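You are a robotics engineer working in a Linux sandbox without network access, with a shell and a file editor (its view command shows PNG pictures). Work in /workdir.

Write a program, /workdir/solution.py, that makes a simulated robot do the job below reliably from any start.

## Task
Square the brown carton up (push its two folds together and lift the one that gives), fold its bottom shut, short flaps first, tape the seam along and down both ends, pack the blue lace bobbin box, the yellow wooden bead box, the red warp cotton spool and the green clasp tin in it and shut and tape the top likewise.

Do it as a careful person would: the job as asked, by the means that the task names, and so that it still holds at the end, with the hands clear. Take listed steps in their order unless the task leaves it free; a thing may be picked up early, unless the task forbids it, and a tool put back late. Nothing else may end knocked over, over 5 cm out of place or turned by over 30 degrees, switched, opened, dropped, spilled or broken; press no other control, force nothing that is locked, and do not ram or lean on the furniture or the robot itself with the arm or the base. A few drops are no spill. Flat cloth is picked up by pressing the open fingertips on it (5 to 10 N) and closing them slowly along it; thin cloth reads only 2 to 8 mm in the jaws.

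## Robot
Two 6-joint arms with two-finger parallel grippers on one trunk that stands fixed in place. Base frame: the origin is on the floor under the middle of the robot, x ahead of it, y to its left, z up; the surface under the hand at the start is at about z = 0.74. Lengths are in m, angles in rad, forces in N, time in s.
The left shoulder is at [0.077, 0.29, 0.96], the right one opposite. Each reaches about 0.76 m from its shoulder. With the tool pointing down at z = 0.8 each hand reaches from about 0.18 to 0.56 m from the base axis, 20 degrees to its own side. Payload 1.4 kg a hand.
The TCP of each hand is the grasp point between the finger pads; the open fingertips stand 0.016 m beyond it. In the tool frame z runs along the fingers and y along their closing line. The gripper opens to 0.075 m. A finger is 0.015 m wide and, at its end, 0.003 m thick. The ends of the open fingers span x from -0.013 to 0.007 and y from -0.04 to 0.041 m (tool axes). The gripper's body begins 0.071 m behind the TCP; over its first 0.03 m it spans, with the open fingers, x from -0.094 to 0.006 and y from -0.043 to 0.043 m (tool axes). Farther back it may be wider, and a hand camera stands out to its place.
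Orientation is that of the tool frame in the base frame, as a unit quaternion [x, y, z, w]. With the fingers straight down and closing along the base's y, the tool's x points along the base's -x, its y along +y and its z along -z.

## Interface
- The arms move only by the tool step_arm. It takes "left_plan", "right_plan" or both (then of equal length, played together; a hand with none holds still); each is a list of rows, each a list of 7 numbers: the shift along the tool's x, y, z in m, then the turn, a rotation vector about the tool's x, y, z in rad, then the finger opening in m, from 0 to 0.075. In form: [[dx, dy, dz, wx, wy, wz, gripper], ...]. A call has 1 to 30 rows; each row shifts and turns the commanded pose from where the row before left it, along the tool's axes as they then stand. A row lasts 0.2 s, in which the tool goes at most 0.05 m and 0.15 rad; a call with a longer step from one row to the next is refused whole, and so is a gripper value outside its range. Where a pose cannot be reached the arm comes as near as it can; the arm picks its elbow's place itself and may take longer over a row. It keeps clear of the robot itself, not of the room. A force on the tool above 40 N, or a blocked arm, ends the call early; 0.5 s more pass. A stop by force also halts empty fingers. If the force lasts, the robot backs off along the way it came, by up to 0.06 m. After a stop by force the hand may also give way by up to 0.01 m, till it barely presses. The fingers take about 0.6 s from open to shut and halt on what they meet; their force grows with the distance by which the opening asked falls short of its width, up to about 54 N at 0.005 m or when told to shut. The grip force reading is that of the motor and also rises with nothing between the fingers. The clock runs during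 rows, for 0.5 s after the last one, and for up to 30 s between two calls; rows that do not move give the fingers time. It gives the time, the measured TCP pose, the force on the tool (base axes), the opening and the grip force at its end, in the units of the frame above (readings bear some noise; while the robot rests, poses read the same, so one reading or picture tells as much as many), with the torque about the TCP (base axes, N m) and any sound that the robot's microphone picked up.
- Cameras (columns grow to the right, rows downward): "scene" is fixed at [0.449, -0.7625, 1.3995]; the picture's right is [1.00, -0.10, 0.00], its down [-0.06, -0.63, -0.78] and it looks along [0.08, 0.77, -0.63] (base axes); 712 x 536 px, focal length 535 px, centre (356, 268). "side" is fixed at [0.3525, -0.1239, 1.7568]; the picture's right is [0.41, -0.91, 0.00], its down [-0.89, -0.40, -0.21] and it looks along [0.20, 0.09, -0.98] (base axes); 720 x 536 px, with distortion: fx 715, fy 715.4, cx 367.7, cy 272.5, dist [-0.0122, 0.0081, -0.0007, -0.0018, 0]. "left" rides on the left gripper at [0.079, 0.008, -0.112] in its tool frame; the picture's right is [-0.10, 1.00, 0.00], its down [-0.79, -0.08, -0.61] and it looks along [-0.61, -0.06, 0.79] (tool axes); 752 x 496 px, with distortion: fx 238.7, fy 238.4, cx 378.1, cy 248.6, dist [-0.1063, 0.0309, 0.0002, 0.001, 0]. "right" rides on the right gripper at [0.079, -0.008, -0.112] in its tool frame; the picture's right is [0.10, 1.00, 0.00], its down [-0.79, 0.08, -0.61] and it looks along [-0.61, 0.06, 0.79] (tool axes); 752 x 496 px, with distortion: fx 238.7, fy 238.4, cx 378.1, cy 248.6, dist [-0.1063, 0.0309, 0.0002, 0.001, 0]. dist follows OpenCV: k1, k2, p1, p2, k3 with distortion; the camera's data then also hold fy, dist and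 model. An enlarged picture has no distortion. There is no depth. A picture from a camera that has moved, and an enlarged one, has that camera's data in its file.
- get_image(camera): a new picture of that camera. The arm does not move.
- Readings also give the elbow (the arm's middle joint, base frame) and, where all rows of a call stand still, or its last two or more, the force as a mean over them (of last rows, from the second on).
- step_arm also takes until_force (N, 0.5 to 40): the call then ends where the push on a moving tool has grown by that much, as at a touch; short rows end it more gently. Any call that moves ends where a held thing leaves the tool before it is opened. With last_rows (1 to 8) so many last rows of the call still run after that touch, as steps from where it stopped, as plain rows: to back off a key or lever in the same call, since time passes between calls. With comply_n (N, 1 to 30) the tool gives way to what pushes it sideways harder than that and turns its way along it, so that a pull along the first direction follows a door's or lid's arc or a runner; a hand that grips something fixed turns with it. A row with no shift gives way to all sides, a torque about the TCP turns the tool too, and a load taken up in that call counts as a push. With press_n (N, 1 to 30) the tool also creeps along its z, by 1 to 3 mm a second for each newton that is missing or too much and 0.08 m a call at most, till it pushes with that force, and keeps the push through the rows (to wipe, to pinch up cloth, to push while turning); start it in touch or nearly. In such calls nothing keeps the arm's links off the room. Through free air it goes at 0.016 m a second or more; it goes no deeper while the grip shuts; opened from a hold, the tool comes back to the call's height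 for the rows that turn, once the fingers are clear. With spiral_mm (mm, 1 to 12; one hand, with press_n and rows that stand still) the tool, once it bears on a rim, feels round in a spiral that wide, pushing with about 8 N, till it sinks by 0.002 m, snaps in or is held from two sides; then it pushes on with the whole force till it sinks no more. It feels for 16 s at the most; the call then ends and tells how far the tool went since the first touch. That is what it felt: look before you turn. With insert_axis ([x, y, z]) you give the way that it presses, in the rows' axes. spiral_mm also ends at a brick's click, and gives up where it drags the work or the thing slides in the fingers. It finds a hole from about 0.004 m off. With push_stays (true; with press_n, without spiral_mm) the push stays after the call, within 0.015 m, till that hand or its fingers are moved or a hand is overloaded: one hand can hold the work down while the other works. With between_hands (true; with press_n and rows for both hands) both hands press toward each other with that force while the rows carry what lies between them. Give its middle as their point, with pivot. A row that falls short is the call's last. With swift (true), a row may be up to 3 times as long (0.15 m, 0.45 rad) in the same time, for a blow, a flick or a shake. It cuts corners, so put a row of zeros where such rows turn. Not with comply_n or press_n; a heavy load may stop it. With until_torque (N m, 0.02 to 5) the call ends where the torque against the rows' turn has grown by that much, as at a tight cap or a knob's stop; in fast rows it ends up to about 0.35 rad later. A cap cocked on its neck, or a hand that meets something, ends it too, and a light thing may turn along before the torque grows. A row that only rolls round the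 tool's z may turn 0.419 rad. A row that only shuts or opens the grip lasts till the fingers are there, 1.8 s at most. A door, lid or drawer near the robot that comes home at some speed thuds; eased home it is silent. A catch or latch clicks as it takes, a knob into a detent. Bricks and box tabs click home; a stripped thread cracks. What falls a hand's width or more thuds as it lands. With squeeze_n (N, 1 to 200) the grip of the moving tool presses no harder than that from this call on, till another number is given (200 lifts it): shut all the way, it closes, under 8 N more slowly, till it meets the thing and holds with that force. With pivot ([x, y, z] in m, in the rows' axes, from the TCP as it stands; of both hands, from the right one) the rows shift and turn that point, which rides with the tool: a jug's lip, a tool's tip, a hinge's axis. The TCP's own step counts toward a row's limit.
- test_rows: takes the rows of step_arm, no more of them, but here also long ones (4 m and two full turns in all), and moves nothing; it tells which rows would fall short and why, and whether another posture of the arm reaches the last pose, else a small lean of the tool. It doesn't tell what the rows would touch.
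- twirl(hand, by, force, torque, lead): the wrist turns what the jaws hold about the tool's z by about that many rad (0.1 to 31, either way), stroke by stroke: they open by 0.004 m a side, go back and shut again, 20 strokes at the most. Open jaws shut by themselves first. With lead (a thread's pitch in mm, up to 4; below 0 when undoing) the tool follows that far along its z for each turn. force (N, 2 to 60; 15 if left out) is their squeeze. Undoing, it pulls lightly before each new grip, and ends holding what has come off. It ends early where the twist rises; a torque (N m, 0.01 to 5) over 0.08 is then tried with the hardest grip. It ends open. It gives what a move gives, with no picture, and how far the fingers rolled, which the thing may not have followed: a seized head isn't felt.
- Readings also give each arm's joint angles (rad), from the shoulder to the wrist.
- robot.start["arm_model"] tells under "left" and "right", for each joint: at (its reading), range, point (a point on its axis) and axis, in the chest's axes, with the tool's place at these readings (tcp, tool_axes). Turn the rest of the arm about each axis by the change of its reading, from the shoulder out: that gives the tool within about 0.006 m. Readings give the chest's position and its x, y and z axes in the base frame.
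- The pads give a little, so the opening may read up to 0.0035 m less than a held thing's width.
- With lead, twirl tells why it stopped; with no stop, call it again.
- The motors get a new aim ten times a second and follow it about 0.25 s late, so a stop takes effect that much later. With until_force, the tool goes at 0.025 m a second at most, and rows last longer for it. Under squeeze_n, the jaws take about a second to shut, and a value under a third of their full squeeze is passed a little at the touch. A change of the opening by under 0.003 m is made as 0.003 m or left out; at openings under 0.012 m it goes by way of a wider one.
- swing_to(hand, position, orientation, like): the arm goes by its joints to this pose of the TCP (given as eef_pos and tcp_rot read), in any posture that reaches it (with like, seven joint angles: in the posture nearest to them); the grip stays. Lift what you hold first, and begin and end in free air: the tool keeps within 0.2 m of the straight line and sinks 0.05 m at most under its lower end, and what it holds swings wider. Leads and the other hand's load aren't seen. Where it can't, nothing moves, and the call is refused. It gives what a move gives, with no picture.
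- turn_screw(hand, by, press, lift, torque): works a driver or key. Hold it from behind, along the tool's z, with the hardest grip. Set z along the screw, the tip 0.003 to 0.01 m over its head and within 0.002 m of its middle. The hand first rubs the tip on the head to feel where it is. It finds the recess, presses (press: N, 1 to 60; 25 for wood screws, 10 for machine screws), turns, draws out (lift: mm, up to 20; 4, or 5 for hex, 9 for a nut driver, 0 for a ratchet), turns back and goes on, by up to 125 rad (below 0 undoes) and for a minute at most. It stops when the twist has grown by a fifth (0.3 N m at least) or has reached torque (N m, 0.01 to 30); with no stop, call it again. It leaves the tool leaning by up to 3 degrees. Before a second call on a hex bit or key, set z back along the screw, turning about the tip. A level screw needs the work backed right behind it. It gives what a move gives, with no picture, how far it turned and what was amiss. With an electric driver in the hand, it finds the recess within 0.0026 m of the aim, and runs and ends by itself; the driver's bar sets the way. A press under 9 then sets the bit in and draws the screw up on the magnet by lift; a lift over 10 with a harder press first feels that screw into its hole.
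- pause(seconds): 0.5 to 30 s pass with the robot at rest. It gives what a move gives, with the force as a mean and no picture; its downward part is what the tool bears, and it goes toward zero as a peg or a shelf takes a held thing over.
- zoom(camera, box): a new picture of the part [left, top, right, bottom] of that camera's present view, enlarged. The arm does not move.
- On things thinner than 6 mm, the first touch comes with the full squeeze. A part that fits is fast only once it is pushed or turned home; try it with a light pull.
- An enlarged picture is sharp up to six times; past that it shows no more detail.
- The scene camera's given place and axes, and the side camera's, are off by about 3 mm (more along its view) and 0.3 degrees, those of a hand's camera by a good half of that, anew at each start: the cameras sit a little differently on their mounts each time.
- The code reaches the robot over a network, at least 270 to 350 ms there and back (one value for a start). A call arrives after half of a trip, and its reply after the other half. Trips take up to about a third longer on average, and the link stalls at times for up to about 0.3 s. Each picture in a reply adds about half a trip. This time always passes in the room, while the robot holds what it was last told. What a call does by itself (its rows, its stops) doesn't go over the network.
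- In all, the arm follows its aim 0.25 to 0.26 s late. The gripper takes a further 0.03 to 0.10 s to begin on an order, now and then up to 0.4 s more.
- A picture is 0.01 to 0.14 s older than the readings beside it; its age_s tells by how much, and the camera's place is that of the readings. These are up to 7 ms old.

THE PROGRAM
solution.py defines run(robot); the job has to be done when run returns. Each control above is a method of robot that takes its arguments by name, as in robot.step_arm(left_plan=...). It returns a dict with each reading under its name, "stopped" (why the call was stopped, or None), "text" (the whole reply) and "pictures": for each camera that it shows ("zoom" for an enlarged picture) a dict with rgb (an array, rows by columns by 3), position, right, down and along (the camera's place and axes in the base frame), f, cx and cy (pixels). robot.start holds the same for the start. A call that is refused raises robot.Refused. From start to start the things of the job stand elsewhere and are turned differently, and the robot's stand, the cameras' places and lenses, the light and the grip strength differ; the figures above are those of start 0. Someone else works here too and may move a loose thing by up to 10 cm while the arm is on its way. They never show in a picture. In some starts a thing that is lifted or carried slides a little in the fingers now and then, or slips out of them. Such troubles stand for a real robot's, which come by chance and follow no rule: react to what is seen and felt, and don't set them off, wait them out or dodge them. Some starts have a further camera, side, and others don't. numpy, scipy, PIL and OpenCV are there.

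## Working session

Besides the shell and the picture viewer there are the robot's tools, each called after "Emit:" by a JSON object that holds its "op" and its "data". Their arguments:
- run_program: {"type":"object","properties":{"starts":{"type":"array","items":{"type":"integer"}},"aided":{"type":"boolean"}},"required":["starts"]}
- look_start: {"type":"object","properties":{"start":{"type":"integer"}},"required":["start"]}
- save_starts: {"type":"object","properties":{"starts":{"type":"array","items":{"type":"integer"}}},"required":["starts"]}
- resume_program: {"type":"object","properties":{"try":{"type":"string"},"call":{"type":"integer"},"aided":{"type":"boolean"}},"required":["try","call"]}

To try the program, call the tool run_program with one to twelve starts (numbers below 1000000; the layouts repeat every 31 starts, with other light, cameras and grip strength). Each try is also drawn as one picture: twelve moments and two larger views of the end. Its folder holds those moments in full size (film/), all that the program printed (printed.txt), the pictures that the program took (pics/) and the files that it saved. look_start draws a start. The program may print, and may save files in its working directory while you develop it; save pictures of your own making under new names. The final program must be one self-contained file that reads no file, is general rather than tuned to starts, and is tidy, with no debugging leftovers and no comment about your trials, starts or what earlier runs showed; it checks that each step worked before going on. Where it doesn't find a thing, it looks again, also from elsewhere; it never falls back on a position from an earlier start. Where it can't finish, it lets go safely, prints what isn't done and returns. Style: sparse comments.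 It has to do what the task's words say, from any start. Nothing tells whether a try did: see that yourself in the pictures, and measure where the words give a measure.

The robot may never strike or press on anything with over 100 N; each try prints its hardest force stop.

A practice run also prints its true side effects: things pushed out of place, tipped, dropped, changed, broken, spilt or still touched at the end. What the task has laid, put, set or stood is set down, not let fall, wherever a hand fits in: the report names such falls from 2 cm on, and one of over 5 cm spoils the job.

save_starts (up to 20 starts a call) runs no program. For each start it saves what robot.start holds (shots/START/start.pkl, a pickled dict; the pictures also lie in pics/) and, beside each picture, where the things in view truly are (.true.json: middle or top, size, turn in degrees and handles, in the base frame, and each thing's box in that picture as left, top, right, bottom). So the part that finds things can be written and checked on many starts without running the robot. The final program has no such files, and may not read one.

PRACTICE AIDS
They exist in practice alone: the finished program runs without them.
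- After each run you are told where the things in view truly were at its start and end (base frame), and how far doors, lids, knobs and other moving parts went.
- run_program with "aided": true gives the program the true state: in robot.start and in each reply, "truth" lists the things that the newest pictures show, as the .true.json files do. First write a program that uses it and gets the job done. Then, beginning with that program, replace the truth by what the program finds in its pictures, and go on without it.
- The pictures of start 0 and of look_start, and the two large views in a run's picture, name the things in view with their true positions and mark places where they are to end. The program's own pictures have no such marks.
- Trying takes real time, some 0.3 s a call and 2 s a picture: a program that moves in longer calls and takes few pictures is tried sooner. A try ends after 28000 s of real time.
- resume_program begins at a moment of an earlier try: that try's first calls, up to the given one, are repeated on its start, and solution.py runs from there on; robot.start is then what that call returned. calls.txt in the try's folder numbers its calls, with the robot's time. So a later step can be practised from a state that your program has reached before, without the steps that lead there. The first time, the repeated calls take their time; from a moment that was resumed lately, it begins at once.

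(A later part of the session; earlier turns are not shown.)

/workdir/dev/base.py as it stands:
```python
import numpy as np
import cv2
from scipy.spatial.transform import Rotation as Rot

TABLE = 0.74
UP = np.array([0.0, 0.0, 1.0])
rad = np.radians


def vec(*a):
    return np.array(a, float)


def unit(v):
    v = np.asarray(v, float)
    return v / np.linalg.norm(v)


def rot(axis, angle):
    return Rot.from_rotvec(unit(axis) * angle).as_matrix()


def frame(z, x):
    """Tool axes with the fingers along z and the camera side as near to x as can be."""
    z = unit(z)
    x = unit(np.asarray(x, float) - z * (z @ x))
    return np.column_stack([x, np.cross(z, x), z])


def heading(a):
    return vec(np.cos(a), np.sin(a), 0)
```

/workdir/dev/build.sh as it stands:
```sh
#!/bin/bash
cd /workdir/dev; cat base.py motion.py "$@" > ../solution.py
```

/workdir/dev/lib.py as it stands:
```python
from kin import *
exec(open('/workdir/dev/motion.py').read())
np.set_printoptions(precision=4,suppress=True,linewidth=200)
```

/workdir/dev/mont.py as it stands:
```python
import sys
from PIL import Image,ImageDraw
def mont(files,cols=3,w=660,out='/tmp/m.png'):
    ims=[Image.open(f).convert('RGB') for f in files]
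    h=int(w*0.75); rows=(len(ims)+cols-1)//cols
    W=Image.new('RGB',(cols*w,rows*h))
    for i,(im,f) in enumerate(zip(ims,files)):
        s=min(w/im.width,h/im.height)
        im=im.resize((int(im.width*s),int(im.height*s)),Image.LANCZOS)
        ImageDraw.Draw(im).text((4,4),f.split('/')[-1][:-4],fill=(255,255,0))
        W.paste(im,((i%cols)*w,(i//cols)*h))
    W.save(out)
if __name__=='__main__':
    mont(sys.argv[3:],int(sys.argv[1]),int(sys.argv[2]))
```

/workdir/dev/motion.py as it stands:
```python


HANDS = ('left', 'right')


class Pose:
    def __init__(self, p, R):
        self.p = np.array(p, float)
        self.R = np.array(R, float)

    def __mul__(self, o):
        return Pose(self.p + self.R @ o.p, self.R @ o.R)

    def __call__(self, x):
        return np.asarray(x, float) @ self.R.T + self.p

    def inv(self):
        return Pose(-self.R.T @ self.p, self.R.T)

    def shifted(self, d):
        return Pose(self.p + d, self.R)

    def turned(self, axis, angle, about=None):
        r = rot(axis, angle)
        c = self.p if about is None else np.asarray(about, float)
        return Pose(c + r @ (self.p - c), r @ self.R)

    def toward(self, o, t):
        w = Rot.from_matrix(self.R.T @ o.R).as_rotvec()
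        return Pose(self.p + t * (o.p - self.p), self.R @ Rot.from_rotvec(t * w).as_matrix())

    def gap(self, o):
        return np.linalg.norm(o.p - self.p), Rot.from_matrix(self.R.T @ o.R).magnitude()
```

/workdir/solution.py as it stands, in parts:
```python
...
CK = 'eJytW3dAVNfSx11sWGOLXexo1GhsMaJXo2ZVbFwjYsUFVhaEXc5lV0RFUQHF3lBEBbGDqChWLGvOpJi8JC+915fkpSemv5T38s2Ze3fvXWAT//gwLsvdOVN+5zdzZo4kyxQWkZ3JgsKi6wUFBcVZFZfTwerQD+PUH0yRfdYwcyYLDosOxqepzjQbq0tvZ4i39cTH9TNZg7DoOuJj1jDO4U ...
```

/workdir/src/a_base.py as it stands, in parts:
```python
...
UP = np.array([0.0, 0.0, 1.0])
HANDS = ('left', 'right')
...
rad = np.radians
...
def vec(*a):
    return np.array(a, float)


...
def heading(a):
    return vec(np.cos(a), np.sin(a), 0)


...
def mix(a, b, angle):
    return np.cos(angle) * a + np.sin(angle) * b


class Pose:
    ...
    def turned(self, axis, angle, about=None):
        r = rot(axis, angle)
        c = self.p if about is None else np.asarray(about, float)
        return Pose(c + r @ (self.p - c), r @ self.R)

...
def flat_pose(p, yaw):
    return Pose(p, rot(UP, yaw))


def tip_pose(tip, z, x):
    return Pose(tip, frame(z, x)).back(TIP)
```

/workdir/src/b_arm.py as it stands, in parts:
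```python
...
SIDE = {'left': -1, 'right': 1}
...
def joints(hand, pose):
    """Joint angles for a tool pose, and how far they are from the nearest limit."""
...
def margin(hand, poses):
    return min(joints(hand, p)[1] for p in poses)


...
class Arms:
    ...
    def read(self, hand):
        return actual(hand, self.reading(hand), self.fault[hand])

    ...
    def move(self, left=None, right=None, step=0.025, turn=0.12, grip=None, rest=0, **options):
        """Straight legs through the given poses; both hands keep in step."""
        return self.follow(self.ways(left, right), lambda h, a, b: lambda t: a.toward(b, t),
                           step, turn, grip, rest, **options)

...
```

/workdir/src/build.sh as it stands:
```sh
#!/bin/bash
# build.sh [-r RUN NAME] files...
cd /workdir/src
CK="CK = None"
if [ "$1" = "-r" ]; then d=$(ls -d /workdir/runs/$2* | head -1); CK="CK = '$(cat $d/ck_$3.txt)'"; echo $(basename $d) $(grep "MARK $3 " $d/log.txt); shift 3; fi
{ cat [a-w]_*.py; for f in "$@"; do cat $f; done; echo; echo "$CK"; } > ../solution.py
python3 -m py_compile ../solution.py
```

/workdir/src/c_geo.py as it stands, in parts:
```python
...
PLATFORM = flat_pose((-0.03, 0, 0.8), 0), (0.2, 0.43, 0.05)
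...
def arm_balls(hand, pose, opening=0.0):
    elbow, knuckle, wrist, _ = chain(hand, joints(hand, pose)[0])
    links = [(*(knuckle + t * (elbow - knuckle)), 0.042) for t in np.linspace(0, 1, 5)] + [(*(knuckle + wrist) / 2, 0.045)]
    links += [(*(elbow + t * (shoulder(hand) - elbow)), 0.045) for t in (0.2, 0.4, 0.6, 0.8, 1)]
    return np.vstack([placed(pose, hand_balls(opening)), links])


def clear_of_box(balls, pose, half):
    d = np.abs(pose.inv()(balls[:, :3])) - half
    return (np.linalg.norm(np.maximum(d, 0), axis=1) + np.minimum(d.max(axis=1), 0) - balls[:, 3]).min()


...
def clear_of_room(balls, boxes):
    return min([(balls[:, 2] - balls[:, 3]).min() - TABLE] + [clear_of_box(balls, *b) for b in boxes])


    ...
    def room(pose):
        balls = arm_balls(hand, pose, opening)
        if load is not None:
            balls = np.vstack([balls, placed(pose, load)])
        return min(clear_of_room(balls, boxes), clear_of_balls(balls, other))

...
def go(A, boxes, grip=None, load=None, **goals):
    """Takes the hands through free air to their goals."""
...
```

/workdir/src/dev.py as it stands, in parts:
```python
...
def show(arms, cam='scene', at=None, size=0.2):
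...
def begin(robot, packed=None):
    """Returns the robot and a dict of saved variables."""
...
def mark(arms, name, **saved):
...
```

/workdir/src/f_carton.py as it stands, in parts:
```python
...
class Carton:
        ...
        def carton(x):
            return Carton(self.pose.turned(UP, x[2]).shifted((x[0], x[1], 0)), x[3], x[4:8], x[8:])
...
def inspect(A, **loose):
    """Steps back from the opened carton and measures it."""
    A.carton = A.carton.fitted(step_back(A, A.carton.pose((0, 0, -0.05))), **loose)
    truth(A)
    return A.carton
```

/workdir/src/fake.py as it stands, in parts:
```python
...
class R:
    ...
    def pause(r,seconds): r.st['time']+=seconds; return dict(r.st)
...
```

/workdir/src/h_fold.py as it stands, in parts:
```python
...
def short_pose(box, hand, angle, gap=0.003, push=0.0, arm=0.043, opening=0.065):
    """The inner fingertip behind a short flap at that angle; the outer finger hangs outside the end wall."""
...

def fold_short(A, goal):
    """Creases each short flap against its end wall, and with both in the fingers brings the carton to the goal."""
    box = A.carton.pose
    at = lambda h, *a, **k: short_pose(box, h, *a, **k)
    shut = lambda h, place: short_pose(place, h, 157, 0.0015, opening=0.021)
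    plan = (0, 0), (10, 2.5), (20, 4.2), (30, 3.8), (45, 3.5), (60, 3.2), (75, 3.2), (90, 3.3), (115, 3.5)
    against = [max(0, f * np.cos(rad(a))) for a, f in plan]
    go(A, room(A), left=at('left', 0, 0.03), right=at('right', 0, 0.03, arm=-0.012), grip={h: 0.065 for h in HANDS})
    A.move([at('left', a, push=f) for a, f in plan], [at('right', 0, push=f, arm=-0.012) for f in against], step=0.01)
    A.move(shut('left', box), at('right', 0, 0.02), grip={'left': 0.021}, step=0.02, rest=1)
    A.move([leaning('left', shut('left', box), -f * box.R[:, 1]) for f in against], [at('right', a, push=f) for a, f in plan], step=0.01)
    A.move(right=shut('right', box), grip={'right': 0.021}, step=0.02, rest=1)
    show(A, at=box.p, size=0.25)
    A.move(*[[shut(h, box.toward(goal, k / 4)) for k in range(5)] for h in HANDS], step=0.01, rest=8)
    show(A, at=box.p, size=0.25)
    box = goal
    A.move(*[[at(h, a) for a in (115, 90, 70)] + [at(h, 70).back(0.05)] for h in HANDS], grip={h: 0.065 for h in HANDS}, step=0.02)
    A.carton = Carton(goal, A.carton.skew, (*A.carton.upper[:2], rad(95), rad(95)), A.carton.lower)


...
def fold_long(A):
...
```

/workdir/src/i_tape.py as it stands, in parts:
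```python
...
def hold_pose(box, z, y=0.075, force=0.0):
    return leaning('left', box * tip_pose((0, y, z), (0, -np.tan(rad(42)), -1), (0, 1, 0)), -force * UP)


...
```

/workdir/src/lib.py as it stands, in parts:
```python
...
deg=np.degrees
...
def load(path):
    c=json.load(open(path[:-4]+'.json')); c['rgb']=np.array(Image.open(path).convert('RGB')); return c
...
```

View /tmp/m.png

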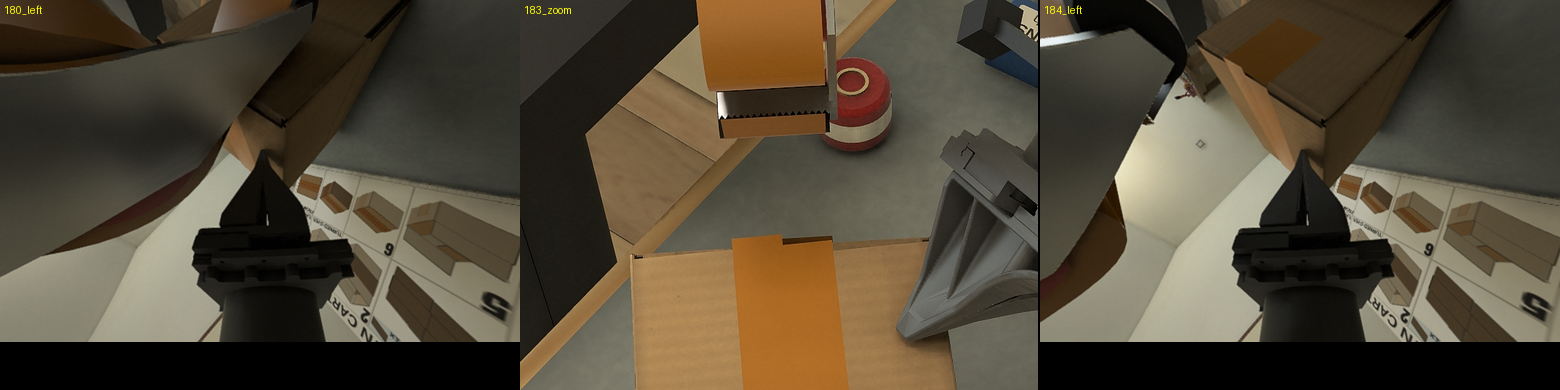

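```bash
cd /workdir/src; cat lib.py | head -20; python3 - <<'EOF'
import pickle
R=pickle.load(open('/workdir/runs/054_start24/rec.pkl','rb'))
for n,c,s in R:
    if n==138: print({k:v for k,v in s.items() if k!='text' and 'left' not in k and 'right' not in k})
EOF
cat > /tmp/s1.py <<'EOF'
import sys; sys.path.insert(0,'/workdir/src')
exec(open('/workdir/src/a_base.py').read()); exec(open('/workdir/src/b_arm.py').read()); exec(open('/workdir/src/c_geo.py').read())
np.set_printoptions(precision=3,suppress=True,linewidth=200)
def clamp(centre,yaw,hand,p,c,cam):
    s=-SIDE[hand]; y=heading(yaw+np.pi/2); d=mix(heading(yaw),-UP,rad(p))
    return tip_pose(centre+s*0.104*y, mix(d,-s*y,rad(c)), -cam*s*y)
res=[]
for (x,y,yaw,z0,z1) in [(0.43,-0.145,42,0.86,0.81),(0.43,-0.145,20,0.86,0.81),(0.43,-0.145,0,0.86,0.81),(0.43,-0.1,0,0.81,0.795),(0.43,-0.1,20,0.81,0.795),(0.43,-0.05,0,0.81,0.795)]:
  for hand in HANDS:
    out=[]
    for cam in 1,-1:
      for c in range(25,90,10):
        for p0 in range(-40,61,10):
            P=[clamp(vec(x,y,z),rad(yaw),hand,p0+dp,c,cam) for dp,z in ((0,z0),(30,0.88),(45,0.87),(60,0.855),(90,z1))]
            m=margin(hand,P)
            cl=min(clear_of_room(arm_balls(hand,p,0.06),[PLATFORM]) for p in P)
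            if cl>0.012: out.append((round(np.degrees(m)),cam,c,p0,round(cl,3)))
    print((x,y,yaw,z0),hand,sorted(out,reverse=True)[:5])
EOF
python3 /tmp/s1.py
```

```text
import sys, json, glob, pickle, os
from PIL import Image
for f in sorted(glob.glob('/workdir/src/[a-w]_*.py')):
    exec(compile(open(f).read(), f, 'exec'))
np.set_printoptions(precision=4,suppress=True,linewidth=200)
deg=np.degrees
def log(*a): pass
def load(path):
    c=json.load(open(path[:-4]+'.json')); c['rgb']=np.array(Image.open(path).convert('RGB')); return c
def start_of(s):
    st=pickle.load(open(f'/workdir/shots/{s}/start.pkl','rb'))
    return st,{t['name']:t for c in st['pictures'] for t in json.load(open(f'/workdir/shots/{s}/pics/000_{c}.true.json'))['things']}
def read(st,h): return Pose(st[h+'_eef_pos'],Rot.from_quat(st[h+'_tcp_rot']).as_matrix())
def flat_true(T):
    t=T['brown carton back wall']; v=-unit(vec(*t['axis'][:2],0)); u=np.cross(v,UP)
    a,b=[vec(*T[f'brown carton back {n} flap']['centre']) for n in('bottom','top')] if 'brown carton back top flap' in T and 'brown carton back bottom flap' in T else (0*v,v)
    return flat_pose(vec(*t['centre'][:2],TABLE)-0.07*u,bearing(v))
def overlay(sights,scale=1):
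    ims={}
    for view,pose,solids,tint,others in sights:
{'stopped': None, 'time': 277.0, 'chest position': [-0.0001, 0.0001, 0.9599], 'chest axes': [[1.0, 0.0, 0.0001], [0.0, 1.0, -0.0001], [-0.0001, 0.0001, 1.0]], 'heard': 'snap', 'truth': [{'name': 'brown carton', 'centre': [0.374, -0.196, 0.86], 'size': [0.2, 0.1, 0.003], 'yaw': -48.0, 'tilt': 90, 'foot_top_z': [0.811, 0.91]}, {'name': 'blue lace bobbin box', 'centre': [0.352, 0.221, 0.754], 'size': [0.115, 0.04, 0.028], 'yaw': -176.0, 'tilt': 0, 'foot_top_z': [0.74, 0.768]}, {'name': 'brown carton inside', 'top': [0.426, -0.148, 0.905], 'size': [0.188, 0.128], 'yaw': -48.0}, {'name': 'yellow wooden bead box', 'centre': [0.601, 0.135, 0.758], 'size': [0.075, 0.05, 0.036], 'yaw': -154.0, 'tilt': 0, 'foot_top_z': [0.74, 0.776]}, {'name': 'red warp cotton spool', 'centre': [0.259, 0.109, 0.761], 'size': [0.047, 0.047, 0.043], 'yaw': -59.0, 'tilt': 0, 'foot_top_z': [0.74, 0.783]}, {'name': 'green clasp tin', 'centre': [0.489, 0.201, 0.757], 'size': [0.049, 0.049, 0.035], 'yaw': -168.0, 'tilt': 0, 'foot_top_z': [0.74, 0.775]}, {'name': 'brown carton back bottom flap', 'centre': [0.457, -0.128, 0.91], 'handles': [[0.459, -0.171, 0.91]], 'moves': 'turns', 'axis': [0.67, -0.74, 0.0], 'pivot': [0.484, -0.105, 0.91], 'now': 90.5, 'shut_open': [90.0, 0.0]}, {'name': 'brown carton left bottom flap', 'centre': [0.383, -0.102, 0.904], 'handles': [[0.417, -0.109, 0.902]], 'moves': 'turns', 'axis': [0.77, 0.64, 0.0], 'pivot': [0.36, -0.075, 0.907], 'now': 94.4, 'shut_open': [90.0, 0.0]}, {'name': 'red tape gun', 'centre': [0.326, -0.023, 0.999], 'size': [0.307, 0.125, 0.058], 'yaw': -50.0, 'tilt': 90, 'foot_top_z': [0.839, 1.159], 'handles': [[0.28, 0.031, 1.063]]}, {'name': 'brown carton back wall', 'centre': [0.484, -0.105, 0.86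], 'moves': 'turns', 'axis': [0.0, 0.0, 1.0], 'pivot': [0.55, -0.18, 0.86], 'now': 92.7, 'shut_open': [90.0, 0.0]}, {'name': 'brown carton left wall', 'centre': [0.36, -0.075, 0.86], 'moves': 'turns', 'axis': [0.0, 0.0, 1.0], 'pivot': [0.415, -0.032, 0.86], 'now': 87.3, 'shut_open': [90.0, 0.0]}, {'name': 'brown carton front bottom flap', 'centre': [0.4, -0.172, 0.91], 'handles': [[0.398, -0.13, 0.91]], 'moves': 'turns', 'axis': [-0.67, 0.74, 0.0], 'pivot': [0.374, -0.196, 0.91], 'now': 90.4, 'shut_open': [90.0, 0.0]}, {'name': 'brown carton right bottom flap', 'centre': [0.474, -0.198, 0.904], 'handles': [[0.44, -0.192, 0.901]], 'moves': 'turns', 'axis': [-0.77, -0.64, 0.0], 'pivot': [0.497, -0.226, 0.907], 'now': 95.3, 'shut_open': [90.0, 0.0]}, {'name': 'brown carton back top flap', 'centre': [0.483, -0.105, 0.775], 'handles': [[0.483, -0.105, 0.748]], 'moves': 'turns', 'axis': [-0.67, 0.74, 0.0], 'pivot': [0.484, -0.105, 0.811], 'now': 0.3, 'shut_open': [90.0, 0.0]}, {'name': 'brown carton left top flap', 'centre': [0.36, -0.075, 0.778], 'handles': [[0.36, -0.075, 0.751]], 'moves': 'turns', 'axis': [-0.77, -0.64, 0.0], 'pivot': [0.36, -0.075, 0.814], 'now': 0.0, 'shut_open': [90.0, 0.0]}, {'name': 'brown carton right wall', 'centre': [0.497, -0.226, 0.86], 'moves': 'turns', 'axis': [0.0, 0.0, 1.0], 'pivot': [0.442, -0.269, 0.86], 'now': 87.3, 'shut_open': [90.0, 0.0]}]}
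(0.43, -0.145, 42, 0.86) left [(44, -1, 55, 40, np.float64(0.046)), (43, -1, 45, 50, np.float64(0.043)), (39, -1, 45, 40, np.float64(0.046)), (39, -1, 35, 50, np.float64(0.043)), (38, -1, 55, 30, np.float64(0.037))]
(0.43, -0.145, 42, 0.86) right [(-8, 1, 25, 0, np.float64(0.065)), (-19, 1, 25, 10, np.float64(0.061)), (-24, -1, 25, 20, np.float64(0.058)), (-26, -1, 25, 10, np.float64(0.063)), (-26, -1, 25, 0, np.float64(0.065))]
(0.43, -0.145, 20, 0.86) left [(38, -1, 45, 30, np.float64(0.051)), (38, -1, 35, 20, np.float64(0.038)), (35, -1, 35, 30, np.float64(0.052)), (34, -1, 45, 40, np.float64(0.046)), (33, -1, 55, 40, np.float64(0.046))]
(0.43, -0.145, 20, 0.86) right [(6, 1, 25, 10, np.float64(0.061)), (1, 1, 45, 0, np.float64(0.062)), (-1, 1, 35, 10, np.float64(0.059)), (-2, -1, 25, 10, np.float64(0.049)), (-5, -1, 35, 10, np.float64(0.062))]
(0.43, -0.145, 0, 0.86) left [(23, -1, 55, 30, np.float64(0.05)), (18, -1, 65, 40, np.float64(0.037)), (18, -1, 65, 30, np.float64(0.035)), (16, -1, 45, 20, np.float64(0.056)), (15, -1, 85, 60, np.float64(0.016))]
(0.43, -0.145, 0, 0.86) right [(14, 1, 25, 20, np.float64(0.055)), (13, 1, 35, 20, np.float64(0.053)), (12, 1, 55, 10, np.float64(0.043)), (12, 1, 45, 20, np.float64(0.052)), (9, 1, 55, 20, np.float64(0.038))]
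(0.43, -0.1, 0, 0.81) left [(17, -1, 65, 40, np.float64(0.022)), (14, -1, 65, 50, np.float64(0.024)), (14, -1, 45, 30, np.float64(0.036)), (12, -1, 55, 40, np.float64(0.031)), (10, -1, 55, 30, np.float64(0.035))]
(0.43, -0.1, 0, 0.81) right [(20, 1, 55, 20, np.float64(0.022)), (10, 1, 45, 20, np.float64(0.028)), (8, 1, 55, 30, np.float64(0.018)), (8, 1, 45, 30, np.float64(0.032)), (7, 1, 35, 30, np.float64(0.034))]
(0.43, -0.1, 20, 0.81) left [(36, -1, 35, 30, np.float64(0.029)), (32, -1, 45, 40, np.float64(0.031)), (32, -1, 35, 40, np.float64(0.032)), (25, -1, 45, 50, np.float64(0.028)), (25, -1, 25, 30, np.float64(0.035))]
(0.43, -0.1, 20, 0.81) right [(6, 1, 35, 10, np.float64(0.029)), (1, 1, 25, 10, np.float64(0.032)), (0, 1, 55, 0, np.float64(0.024)), (-2, 1, 45, 10, np.float64(0.026)), (-6, -1, 45, 10, np.float64(0.033))]
(0.43, -0.05, 0, 0.81) left [(17, -1, 65, 40, np.float64(0.022)), (13, -1, 55, 40, np.float64(0.031)), (11, -1, 65, 50, np.float64(0.024)), (11, -1, 45, 30, np.float64(0.036)), (10, 1, 45, 40, np.float64(0.027))]
(0.43, -0.05, 0, 0.81) right [(18, 1, 55, 30, np.float64(0.018)), (15, 1, 45, 30, np.float64(0.032)), (13, -1, 65, 30, np.float64(0.02)), (12, 1, 35, 30, np.float64(0.034)), (11, -1, 55, 30, np.float64(0.035))]
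```

```bash
cd /workdir/src; python3 - <<'EOF'
s=open('h_fold.py').read()
s=s.replace("def fold_short(A, goal):","def fold_short(A, goal, most=157):")
s=s.replace("    shut = lambda h, place: short_pose(place, h, 157, 0.0015, opening=0.021)\n","    pinch = 0.043 * np.sin(rad(most)) + 0.0042\n    shut = lambda h, place: short_pose(place, h, most, 0.0015, opening=pinch)\n")
s=s.replace("grip={'left': 0.021}","grip={'left': pinch}").replace("grip={'right': 0.021}","grip={'right': pinch}")
open('h_fold.py','w').write(s)
EOF
cat > x_t.py <<'EOF'
TAPING = flat_pose((0.43, -0.145, 0.91), rad(42))
def run(robot):
    A, S = begin(robot, CK)
    fold_short(A, TAPING, 133)
    for k in range(4):
        show(A, at=TAPING.p, size=0.25); A.pause(4)
    inspect(A, loose=(0.05, 0.05, 0.2, 0.2))
    mark(A, 'short')
    fold_long(A)
    inspect(A, loose=(0.15, 0.15, 0.1, 0.1))
    mark(A, 'long')
    B = A.carton.pose
    go(A, room(A), left=hold_pose(B, 0.08), grip={'left': 0.06})
    A.move(left=hold_pose(B, 0.045), step=0.012)
    A.move(left=[hold_pose(B, 0.035, force=3), hold_pose(B, 0.02, force=7), hold_pose(B, 0.006, force=14)], step=0.008, rest=1)
    show(A, at=TAPING.p, size=0.25)
EOF
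./build.sh -r 048_start24 standing dev.py x_t.py && python3 fake.py 24
```

```text
048_start24 == MARK standing call 68
   !!route right 2 -0.005 [0.023 0.256]
== MARK short call 91
== MARK long call 105
#108 t74 l [354 -59 900] e[-0 0 -0|-0 -0 0] F[0 0 0] o60.0 ['']
```

Emit:
{"op": "resume_program", "data": {"try": "048_start24", "call": 68, "aided": true}}

```text
start 24: the program ran to its end; ended at 222 s after 41 calls; force stops 0; side effects: carton back bottom is still touched; carton front bottom is still touched; picture: runs/055_start24/film.png
truly, at the start (base frame, m): brown carton middle [0.395, -0.1, 0.741], turned -90.0 degrees; blue lace bobbin box middle [0.352, 0.221, 0.754], turned -176.0 degrees; brown carton inside top [0.35, -0.1, 0.813], turned -90.0 degrees; yellow wooden bead box middle [0.601, 0.135, 0.758], turned -154.0 degrees; red warp cotton spool middle [0.259, 0.109, 0.761], turned -59.0 degrees; green clasp tin middle [0.489, 0.201, 0.757], turned -168.0 degrees; brown carton left bottom flap middle [0.313, -0.07, 0.747], turned to 0.0 degrees (shut 90.0, open 0.0); brown carton front bottom flap middle [0.31, -0.1, 0.741], turned to 0.0 degrees (shut 90.0, open 0.0); brown carton left wall middle [0.395, -0.07, 0.747], turned to 2.0 degrees (shut 90.0, open 0.0); brown carton back bottom flap middle [0.309, -0.24, 0.75], turned to 0.0 degrees (shut 90.0, open 0.0); brown carton back wall middle [0.395, -0.24, 0.75], turned to 178.0 degrees (shut 90.0, open 0.0); brown carton left top flap middle [0.477, -0.07, 0.747], turned to 0.0 degrees (shut 90.0, open 0.0); brown carton front top flap middle [0.48, -0.1, 0.741], turned to 0.0 degrees (shut 90.0, open 0.0); brown carton back top flap middle [0.48, -0.24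, 0.75], turned to 0.0 degrees (shut 90.0, open 0.0); red tape gun middle [0.414, -0.486, 0.769], turned 10.0 degrees; door lever middle [0.089, 0.522, 1.021], turned to -0.0 degrees (shut 0.0, open 40.0)
truly, at the end (base frame, m): brown carton middle [0.375, -0.188, 0.86], turned -50.0 degrees; blue lace bobbin box middle [0.352, 0.221, 0.754], turned -176.0 degrees; brown carton inside top [0.43, -0.142, 0.905], turned -50.0 degrees; yellow wooden bead box middle [0.601, 0.135, 0.758], turned -154.0 degrees; red warp cotton spool middle [0.259, 0.109, 0.761], turned -59.0 degrees; green clasp tin middle [0.489, 0.201, 0.757], turned -168.0 degrees; brown carton left bottom flap middle [0.388, -0.093, 0.907], turned to 90.0 degrees (shut 90.0, open 0.0); brown carton left wall middle [0.365, -0.065, 0.86], turned to 88.7 degrees (shut 90.0, open 0.0); brown carton front bottom flap middle [0.402, -0.165, 0.91], turned to 90.3 degrees (shut 90.0, open 0.0); brown carton back bottom flap middle [0.459, -0.121, 0.91], turned to 90.3 degrees (shut 90.0, open 0.0); brown carton back wall middle [0.486, -0.098, 0.86], turned to 91.3 degrees (shut 90.0, open 0.0); brown carton left top flap middle [0.365, -0.065, 0.778], turned to 0.0 degrees (shut 90.0, open 0.0); brown carton right bottom flap middle [0.474, -0.193, 0.907], turned to 90.0 degrees (shut 90.0, open 0.0); brown carton front top flap middle [0.376, -0.187, 0.775], turned to 1.9 degrees (shut 90.0, open 0.0); brown carton back top flap middle [0.486, -0.099, 0.775], turned to 1.8 degrees (shut 90.0, open 0.0); brown carton right wall middle [0.496, -0.22, 0.86], turned to 88.7 degrees (shut 90.0, open 0.0)
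truly, parts that move: brown carton left bottom flap turns from 90 (shut) to 0 (open) degrees: 0 at the start, 0 to 135.9 on the way, 90 at the end; brown carton front bottom flap turns from 90 (shut) to 0 (open) degrees: 0 at the start, 0 to 90.3 on the way, 90.3 at the end; brown carton left wall turns from 90 (shut) to 0 (open) degrees: 2 at the start, 2 to 88.7 on the way, 88.7 at the end; brown carton back bottom flap turns from 90 (shut) to 0 (open) degrees: 0 at the start, -2.9 to 90.3 on the way, 90.3 at the end; brown carton back wall turns from 90 (shut) to 0 (open) degrees: 178 at the start, 91.3 to 178 on the way, 91.3 at the end; brown carton left top flap turns from 90 (shut) to 0 (open) degrees: 0 at the start, 0 to 0 on the way, 0 at the end; brown carton front top flap turns from 90 (shut) to 0 (open) degrees: 0 at the start, 0 to 7 on the way, 1.9 at the end; brown carton back top flap turns from 90 (shut) to 0 (open) degrees: 0 at the start, -0.6 to 3.1 on the way, 1.8 at the end
```

```bash
cd /workdir; d=$(ls -d runs/* | tail -1); grep -E "PIC|TRUE|carton \[|MARK" $d/log.txt | cut -c1-150; rm -f /tmp/m.png; python3 dev/mont.py 4 400 $(ls $d/pics/*zoom.png | tail -4)
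```

```text
   PIC74 bb=-3 bt=2 bw=93 fb=1 lb=136 lt=0 lw=87 rb=135 rt=-0 rw=87 carton[0.374, -0.153, 0.86] -65.0 90
   PIC76 bb=-3 bt=-0 bw=94 fb=1 lb=135 lt=0 lw=86 rb=138 rt=-0 rw=86 carton[0.374, -0.188, 0.86] -48.0 90
   PIC78 bb=-3 bw=93 fb=1 ft=0 lb=84 lt=0 lw=87 rb=82 rt=-0 rw=87 carton[0.375, -0.189, 0.86] -49.0 90
   PIC80 bb=-3 bw=93 fb=1 ft=0 lb=84 lt=0 lw=87 rb=82 rt=-0 rw=87 carton[0.375, -0.189, 0.86] -49.0 90
   PIC82 bb=-3 bw=93 fb=1 ft=0 lb=84 lt=0 lw=87 rb=82 rt=-0 rw=87 carton[0.375, -0.189, 0.86] -49.0 90
   PIC84 bb=-3 bw=93 fb=1 ft=0 lb=84 lt=0 lw=87 rb=82 rt=-0 rw=87 carton[0.375, -0.189, 0.86] -49.0 90
   carton [ 0.4322 -0.1414  0.91  ] [42. -2. -3. -0. 93. 91. -2. -1. -2. -1.] 0.74 [0.0012 0.0012 0.004 ] [('left', 135, 165), ('right', 91, 148), ('s
   TRUE  [ 0.4305 -0.1445  0.86  ] 41 bb=-3 bt=-0 bw=93 fb=1 ft=0 lb=84 lt=0 lw=87 rb=82 rt=-0 rw=87
== MARK short call 91
   PIC94 bb=-3 bt=3 bw=91 fb=90 ft=3 lb=90 lt=0 lw=89 rb=90 rw=89 carton[0.376, -0.188, 0.86] -50.0 90
   PIC97 bb=90 bt=-1 bw=91 fb=90 ft=7 lb=90 lt=0 lw=89 rb=90 rw=89 carton[0.372, -0.191, 0.86] -50.0 90
   carton [ 0.4327 -0.1392  0.91  ] [40. -1. 52. 53. 93. 91.  0. -0. -2. -1.] 0.78 [0.0012 0.0012 0.0038] [('left', 123, 165), ('right', 99, 149), ('s
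   TRUE  [ 0.4305 -0.1425  0.86  ] 40 bb=51 bt=2 bw=91 fb=53 ft=2 lb=88 lt=0 lw=89 rb=88 rt=-0 rw=89
== MARK long call 105
   PIC109 bb=90 bt=2 bw=91 fb=90 ft=2 lb=90 lt=0 lw=89 rb=90 rw=89 carton[0.375, -0.188, 0.86] -50.0 90
```

View /tmp/m.png

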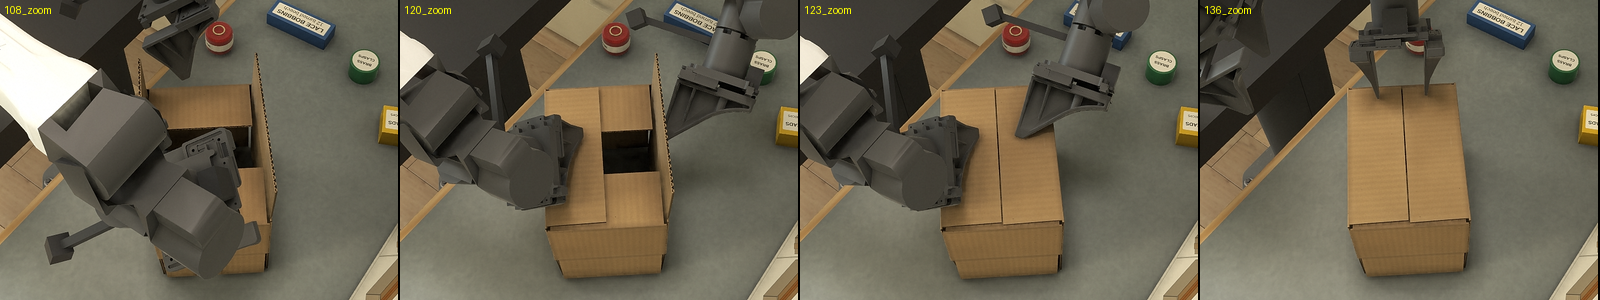

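```bash
cd /workdir/src; cat > x_t.py <<'EOF'
TAPING = flat_pose((0.43, -0.145, 0.91), rad(42))
def run(robot):
    A, S = begin(robot, CK)
    fold_short(A, TAPING, 116)
    inspect(A, loose=(0.05, 0.05, 0.3, 0.3))
    mark(A, 'short')
    fold_long(A)
    inspect(A, loose=(0.15, 0.15, 0.1, 0.1))
    mark(A, 'long')
    B = A.carton.pose
    go(A, room(A), left=hold_pose(B, 0.08), grip={'left': 0.06})
    A.move(left=hold_pose(B, 0.045), step=0.012)
    A.move(left=[hold_pose(B, 0.035, force=3), hold_pose(B, 0.02, force=7), hold_pose(B, 0.006, force=14)], step=0.008, rest=1)
    show(A, at=TAPING.p, size=0.25)
EOF
./build.sh -r 048_start24 standing dev.py x_t.py && python3 fake.py 24
```

```text
048_start24 == MARK standing call 68
   !!route right 2 -0.005 [0.023 0.256]
== MARK short call 83
== MARK long call 97
#100 t58 l [354 -59 900] e[-0 0 -0|-0 -0 0] F[0 0 0] o60.0 ['']
```

Emit:
{"op": "resume_program", "data": {"try": "048_start24", "call": 68, "aided": true}}

```text
start 24: the program ran to its end; ended at 199 s after 33 calls; force stops 0; side effects: carton left is still touched; carton left bottom is still touched; picture: runs/056_start24/film.png
truly, at the start (base frame, m): brown carton middle [0.395, -0.1, 0.741], turned -90.0 degrees; blue lace bobbin box middle [0.352, 0.221, 0.754], turned -176.0 degrees; brown carton inside top [0.35, -0.1, 0.813], turned -90.0 degrees; yellow wooden bead box middle [0.601, 0.135, 0.758], turned -154.0 degrees; red warp cotton spool middle [0.259, 0.109, 0.761], turned -59.0 degrees; green clasp tin middle [0.489, 0.201, 0.757], turned -168.0 degrees; brown carton left bottom flap middle [0.313, -0.07, 0.747], turned to 0.0 degrees (shut 90.0, open 0.0); brown carton front bottom flap middle [0.31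, -0.1, 0.741], turned to 0.0 degrees (shut 90.0, open 0.0); brown carton left wall middle [0.395, -0.07, 0.747], turned to 2.0 degrees (shut 90.0, open 0.0); brown carton back bottom flap middle [0.309, -0.24, 0.75], turned to 0.0 degrees (shut 90.0, open 0.0); brown carton back wall middle [0.395, -0.24, 0.75], turned to 178.0 degrees (shut 90.0, open 0.0); brown carton left top flap middle [0.477, -0.07, 0.747], turned to 0.0 degrees (shut 90.0, open 0.0); brown carton front top flap middle [0.48, -0.1, 0.741], turned to 0.0 degrees (shut 90.0, open 0.0); brown carton back top flap middle [0.48, -0.24, 0.75], turned to 0.0 degrees (shut 90.0, open 0.0); red tape gun middle [0.414, -0.486, 0.769], turned 10.0 degrees; door lever middle [0.089, 0.522, 1.021], turned to -0.0 degrees (shut 0.0, open 40.0)
truly, at the end (base frame, m): brown carton middle [0.312, -0.142, 0.843], turned 85.0 degrees; blue lace bobbin box middle [0.352, 0.221, 0.754], turned -176.0 degrees; yellow wooden bead box middle [0.601, 0.135, 0.758], turned -154.0 degrees; red warp cotton spool middle [0.259, 0.109, 0.761], turned -59.0 degrees; green clasp tin middle [0.489, 0.201, 0.757], turned -168.0 degrees; brown carton left bottom flap middle [0.378, -0.083, 0.911], turned to 66.7 degrees (shut 90.0, open 0.0); brown carton left wall middle [0.317, -0.078, 0.944], turned to 85.5 degrees (shut 90.0, open 0.0); brown carton back bottom flap middle [0.409, -0.004, 0.843], turned to -4.1 degrees (shut 90.0, open 0.0); brown carton front bottom flap middle [0.397, -0.151, 0.842], turned to -4.1 degrees (shut 90.0, open 0.0); brown carton back wall middle [0.324, 0.001, 0.843], turned to 94.5 degrees (shut 90.0, open 0.0); brown carton right bottom flap middle [0.379, -0.068, 0.774], turned to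 66.9 degrees (shut 90.0, open 0.0); brown carton left top flap middle [0.236, -0.071, 0.944], turned to 0.1 degrees (shut 90.0, open 0.0); brown carton back top flap middle [0.239, 0.007, 0.843], turned to 1.0 degrees (shut 90.0, open 0.0); brown carton right wall middle [0.319, -0.063, 0.741], turned to 85.5 degrees (shut 90.0, open 0.0); brown carton front top flap middle [0.227, -0.134, 0.843], turned to 1.3 degrees (shut 90.0, open 0.0); brown carton right top flap middle [0.237, -0.056, 0.742], turned to 1.1 degrees (shut 90.0, open 0.0)
truly, parts that move: brown carton left bottom flap turns from 90 (shut) to 0 (open) degrees: 0 at the start, 0 to 120.4 on the way, 66.7 at the end; brown carton front bottom flap turns from 90 (shut) to 0 (open) degrees: 0 at the start, -4.1 to 5.3 on the way, -4.1 at the end; brown carton left wall turns from 90 (shut) to 0 (open) degrees: 2 at the start, 2 to 90.1 on the way, 85.5 at the end; brown carton back bottom flap turns from 90 (shut) to 0 (open) degrees: 0 at the start, -4.1 to 7.5 on the way, -4.1 at the end; brown carton back wall turns from 90 (shut) to 0 (open) degrees: 178 at the start, 89.9 to 178 on the way, 94.5 at the end; brown carton left top flap turns from 90 (shut) to 0 (open) degrees: 0 at the start, 0 to 0.1 on the way, 0.1 at the end; brown carton front top flap turns from 90 (shut) to 0 (open) degrees: 0 at the start, -9 to 12.9 on the way, 1.3 at the end; brown carton back top flap turns from 90 (shut) to 0 (open) degrees: 0 at the start, -0.3 to 8.4 on the way, 1 at the end
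```

```bash
cd /workdir; d=$(ls -d runs/* | tail -1); grep -E "PIC|TRUE|carton \[|MARK|#8[5-9]" $d/log.txt | cut -c1-150; rm -f /tmp/m.png; python3 dev/mont.py 4 400 $(ls $d/pics/*zoom.png | tail -4)
```

```text
   PIC74 bb=-2 bt=1 bw=93 fb=1 lb=117 lt=0 lw=87 rb=122 rt=-0 rw=87 carton[0.374, -0.154, 0.86] -65.0 90
   PIC76 bb=-2 bt=-0 bw=93 fb=1 lb=116 lt=0 lw=87 rb=120 rt=-0 rw=87 carton[0.375, -0.188, 0.86] -49.0 90
   carton [ 0.4327 -0.1411  0.91  ] [41. -2. -2. -0. 91. 87. -2. -1. -2. -1.] 0.75 [0.0012 0.0012 0.004 ] [('left', 137, 164), ('right', 92, 149), ('s
   TRUE  [ 0.4315 -0.1445  0.86  ] 41 bb=-2 bt=-0 bw=93 fb=1 ft=0 lb=78 lt=0 lw=87 rb=69 rt=-0 rw=87
== MARK short call 83
#85 t172 l [503 -54 909] e[29 9 -4|2 -6 6] F[8 7 -1] o0.0 
#85 t172 r [379 -151 921] e[-19 6 10|4 4 2] F[-8 -10 17] o0.0 
   PIC86 bb=-2 bt=8 bw=92 fb=2 ft=-9 lb=67 lt=0 lw=88 rb=69 rw=88 carton[0.397, -0.164, 0.86] -55.0 90
#87 t175 l [498 -48 966] e[12 4 -6|1 -3 3] F[4 2 -2] o0.0 
#87 t175 r [379 -154 921] e[-12 11 14|6 3 2] F[-5 -2 10] o0.0 
#88 t179 l [482 -85 918] e[52 7 16|-0 -10 9] F[11 10 8] o0.0 
#88 t179 r [358 -169 900] e[-32 -4 -7|-1 8 1] F[-11 -8 4] o0.0 
   PIC89 bb=2 bt=1 bw=90 fb=5 ft=13 lb=67 lt=0 lw=90 rb=69 rw=90 carton[0.373, -0.181, 0.859] -54.0 89
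   carton [ 0.4587 -0.1232  0.91  ] [36. -3. 48. 50. 91. 87. -3. -1. -2. -1.] 0.11 [0.0024 0.0027 0.009 ] [('left', 46, 181), ('right', 0, 128), ('sce
   TRUE  [ 0.3445 -0.0735  0.8425] -186 bb=-0 bt=1 bw=93 fb=1 ft=1 lb=67 lt=0 lw=87 rb=67 rt=-0 rw=87
== MARK long call 97
   PIC101 bb=-4 bt=1 bw=94 fb=-4 ft=1 lb=67 lt=0 lw=86 rb=67 rt=1 rw=86 carton[0.312, -0.142, 0.843] 85.0 86
```

View /tmp/m.png

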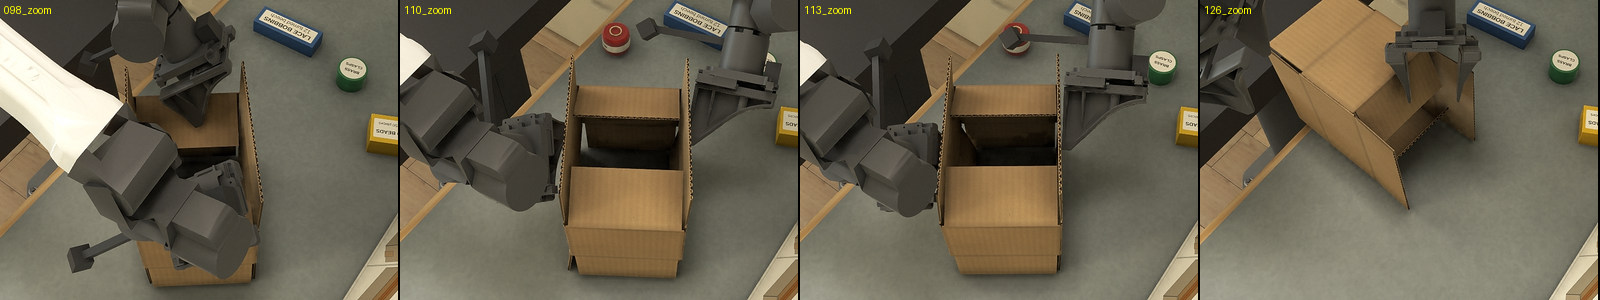

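```bash
cat > /tmp/s1.py <<'EOF'
exec(open('/workdir/src/lib.py').read())
def ballsolid(balls, solids):
    best=9
    for s in solids:
        h=ConvexHull(s).equations
        best=min(best,((balls[:,:3]@h[:,:3].T+h[:,3]).max(axis=1)-balls[:,3]).min())
    return best
def wallclear(B, c, Y, s):
    d=B[:,:3]-c; ax=s*(d@Y); r=np.linalg.norm(d-np.outer(d@Y,Y),axis=1)
    far=r>0.03
    return np.maximum(ax-0.103-B[:,3], r-0.15-B[:,3])[far].min()
cases=[(0.45,-0.17,0,0.825),(0.44,-0.16,20,0.89),(0.43,-0.145,42,0.87),(0.43,-0.145,42,0.825),(0.45,-0.19,30,0.805)]
out=[]
for conv in 30,40,50:
  for p0 in range(30,100,10):
   for dp in 0,20,40:
    for roll in range(-180,180,20):
        m=9;cl=9
        for x,y,yaw,z in cases:
            X,Y=heading(rad(yaw)),heading(rad(yaw+90)); c=vec(x,y,z)
            for p in p0,p0+dp:
                zt=mix(mix(X,-UP,rad(p)),Y,rad(conv))
                P=tip_pose(c-0.103*Y,zt,Y); P=P.turned(zt,rad(roll))
                m=min(m,joints('right',P)[1]); B=arm_balls('right',P,0)
                cl=min(cl,wallclear(B,c,Y,-1))
        if cl>0.008: out.append((round(deg(m)),conv,p0,dp,roll,round(float(cl),3)))
for dp in 0,20,40: print(sorted([o for o in out if o[3]==dp],reverse=True)[:5])
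out=[]
for conv in 50,55,60,65:
  for p0 in range(20,70,5):
    ms=[];cl=9;low=9;pl=9
    for x,y,yaw,z in cases:
        X,Y=heading(rad(yaw)),heading(rad(yaw+90)); c=vec(x,y,z); m=9
        for p in ([p0] if yaw==0 else [p0+45] if yaw==20 else [p0,p0+45,p0+90]):
            P=tip_pose(c+0.103*Y,mix(mix(X,-UP,rad(p)),-Y,rad(conv)),Y)
            m=min(m,joints('left',P)[1]); B=arm_balls('left',P,0.07)
            d=B[:,:3]-c; far=d@Y>0.15
            low=min(low,(B[far,2]-B[far,3]).min()); pl=min(pl,clear_of_box(B,*PLATFORM))
            B=B[np.linalg.norm(B[:,:3]-P.p,axis=1)>0.05]
            cl=min(cl,wallclear(B,c,Y,1))
        ms.append(round(deg(m)))
    print(conv,p0,ms,round(cl,3),round(low,3),round(pl,3)) if p0 in(35,45,55) else 0
EOF
python3 /tmp/s1.py
```

```text
[(32, 30, 40, 0, -60, 0.01), (32, 30, 40, 0, -80, 0.009), (25, 30, 50, 0, -80, 0.009), (24, 30, 30, 0, -60, 0.01), (24, 30, 30, 0, -80, 0.009)]
[(24, 30, 30, 20, -80, 0.009), (21, 30, 30, 20, -60, 0.01), (13, 30, 40, 20, -80, 0.009), (10, 30, 40, 20, -60, 0.01), (7, 40, 30, 20, 40, 0.016)]
[(-1, 30, 30, 40, -80, 0.009), (-5, 30, 30, 40, -60, 0.01), (-11, 40, 30, 40, 60, 0.016), (-11, 40, 30, 40, 40, 0.016), (-11, 30, 40, 40, -80, 0.009)]
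50 35 [33, 63, 37, 37, 42] 0.008 0.791 0.021
50 45 [47, 66, 45, 45, 40] 0.008 0.8 0.045
50 55 [57, 57, 43, 43, 32] 0.008 0.791 0.062
55 35 [29, 57, 41, 41, 33] 0.015 0.784 0.015
55 45 [42, 62, 47, 44, 41] 0.015 0.791 0.037
55 55 [55, 55, 46, 36, 35] 0.015 0.784 0.057
60 35 [25, 53, 41, 31, 25] 0.019 0.781 0.008
60 45 [37, 56, 42, 34, 32] 0.019 0.781 0.029
60 55 [49, 54, 36, 26, 38] 0.019 0.781 0.048
65 35 [22, 48, 30, 21, 17] 0.022 0.768 0.002
65 45 [33, 52, 34, 23, 24] 0.022 0.767 0.02
65 55 [43, 52, 27, 17, 29] 0.022 0.768 0.038
```

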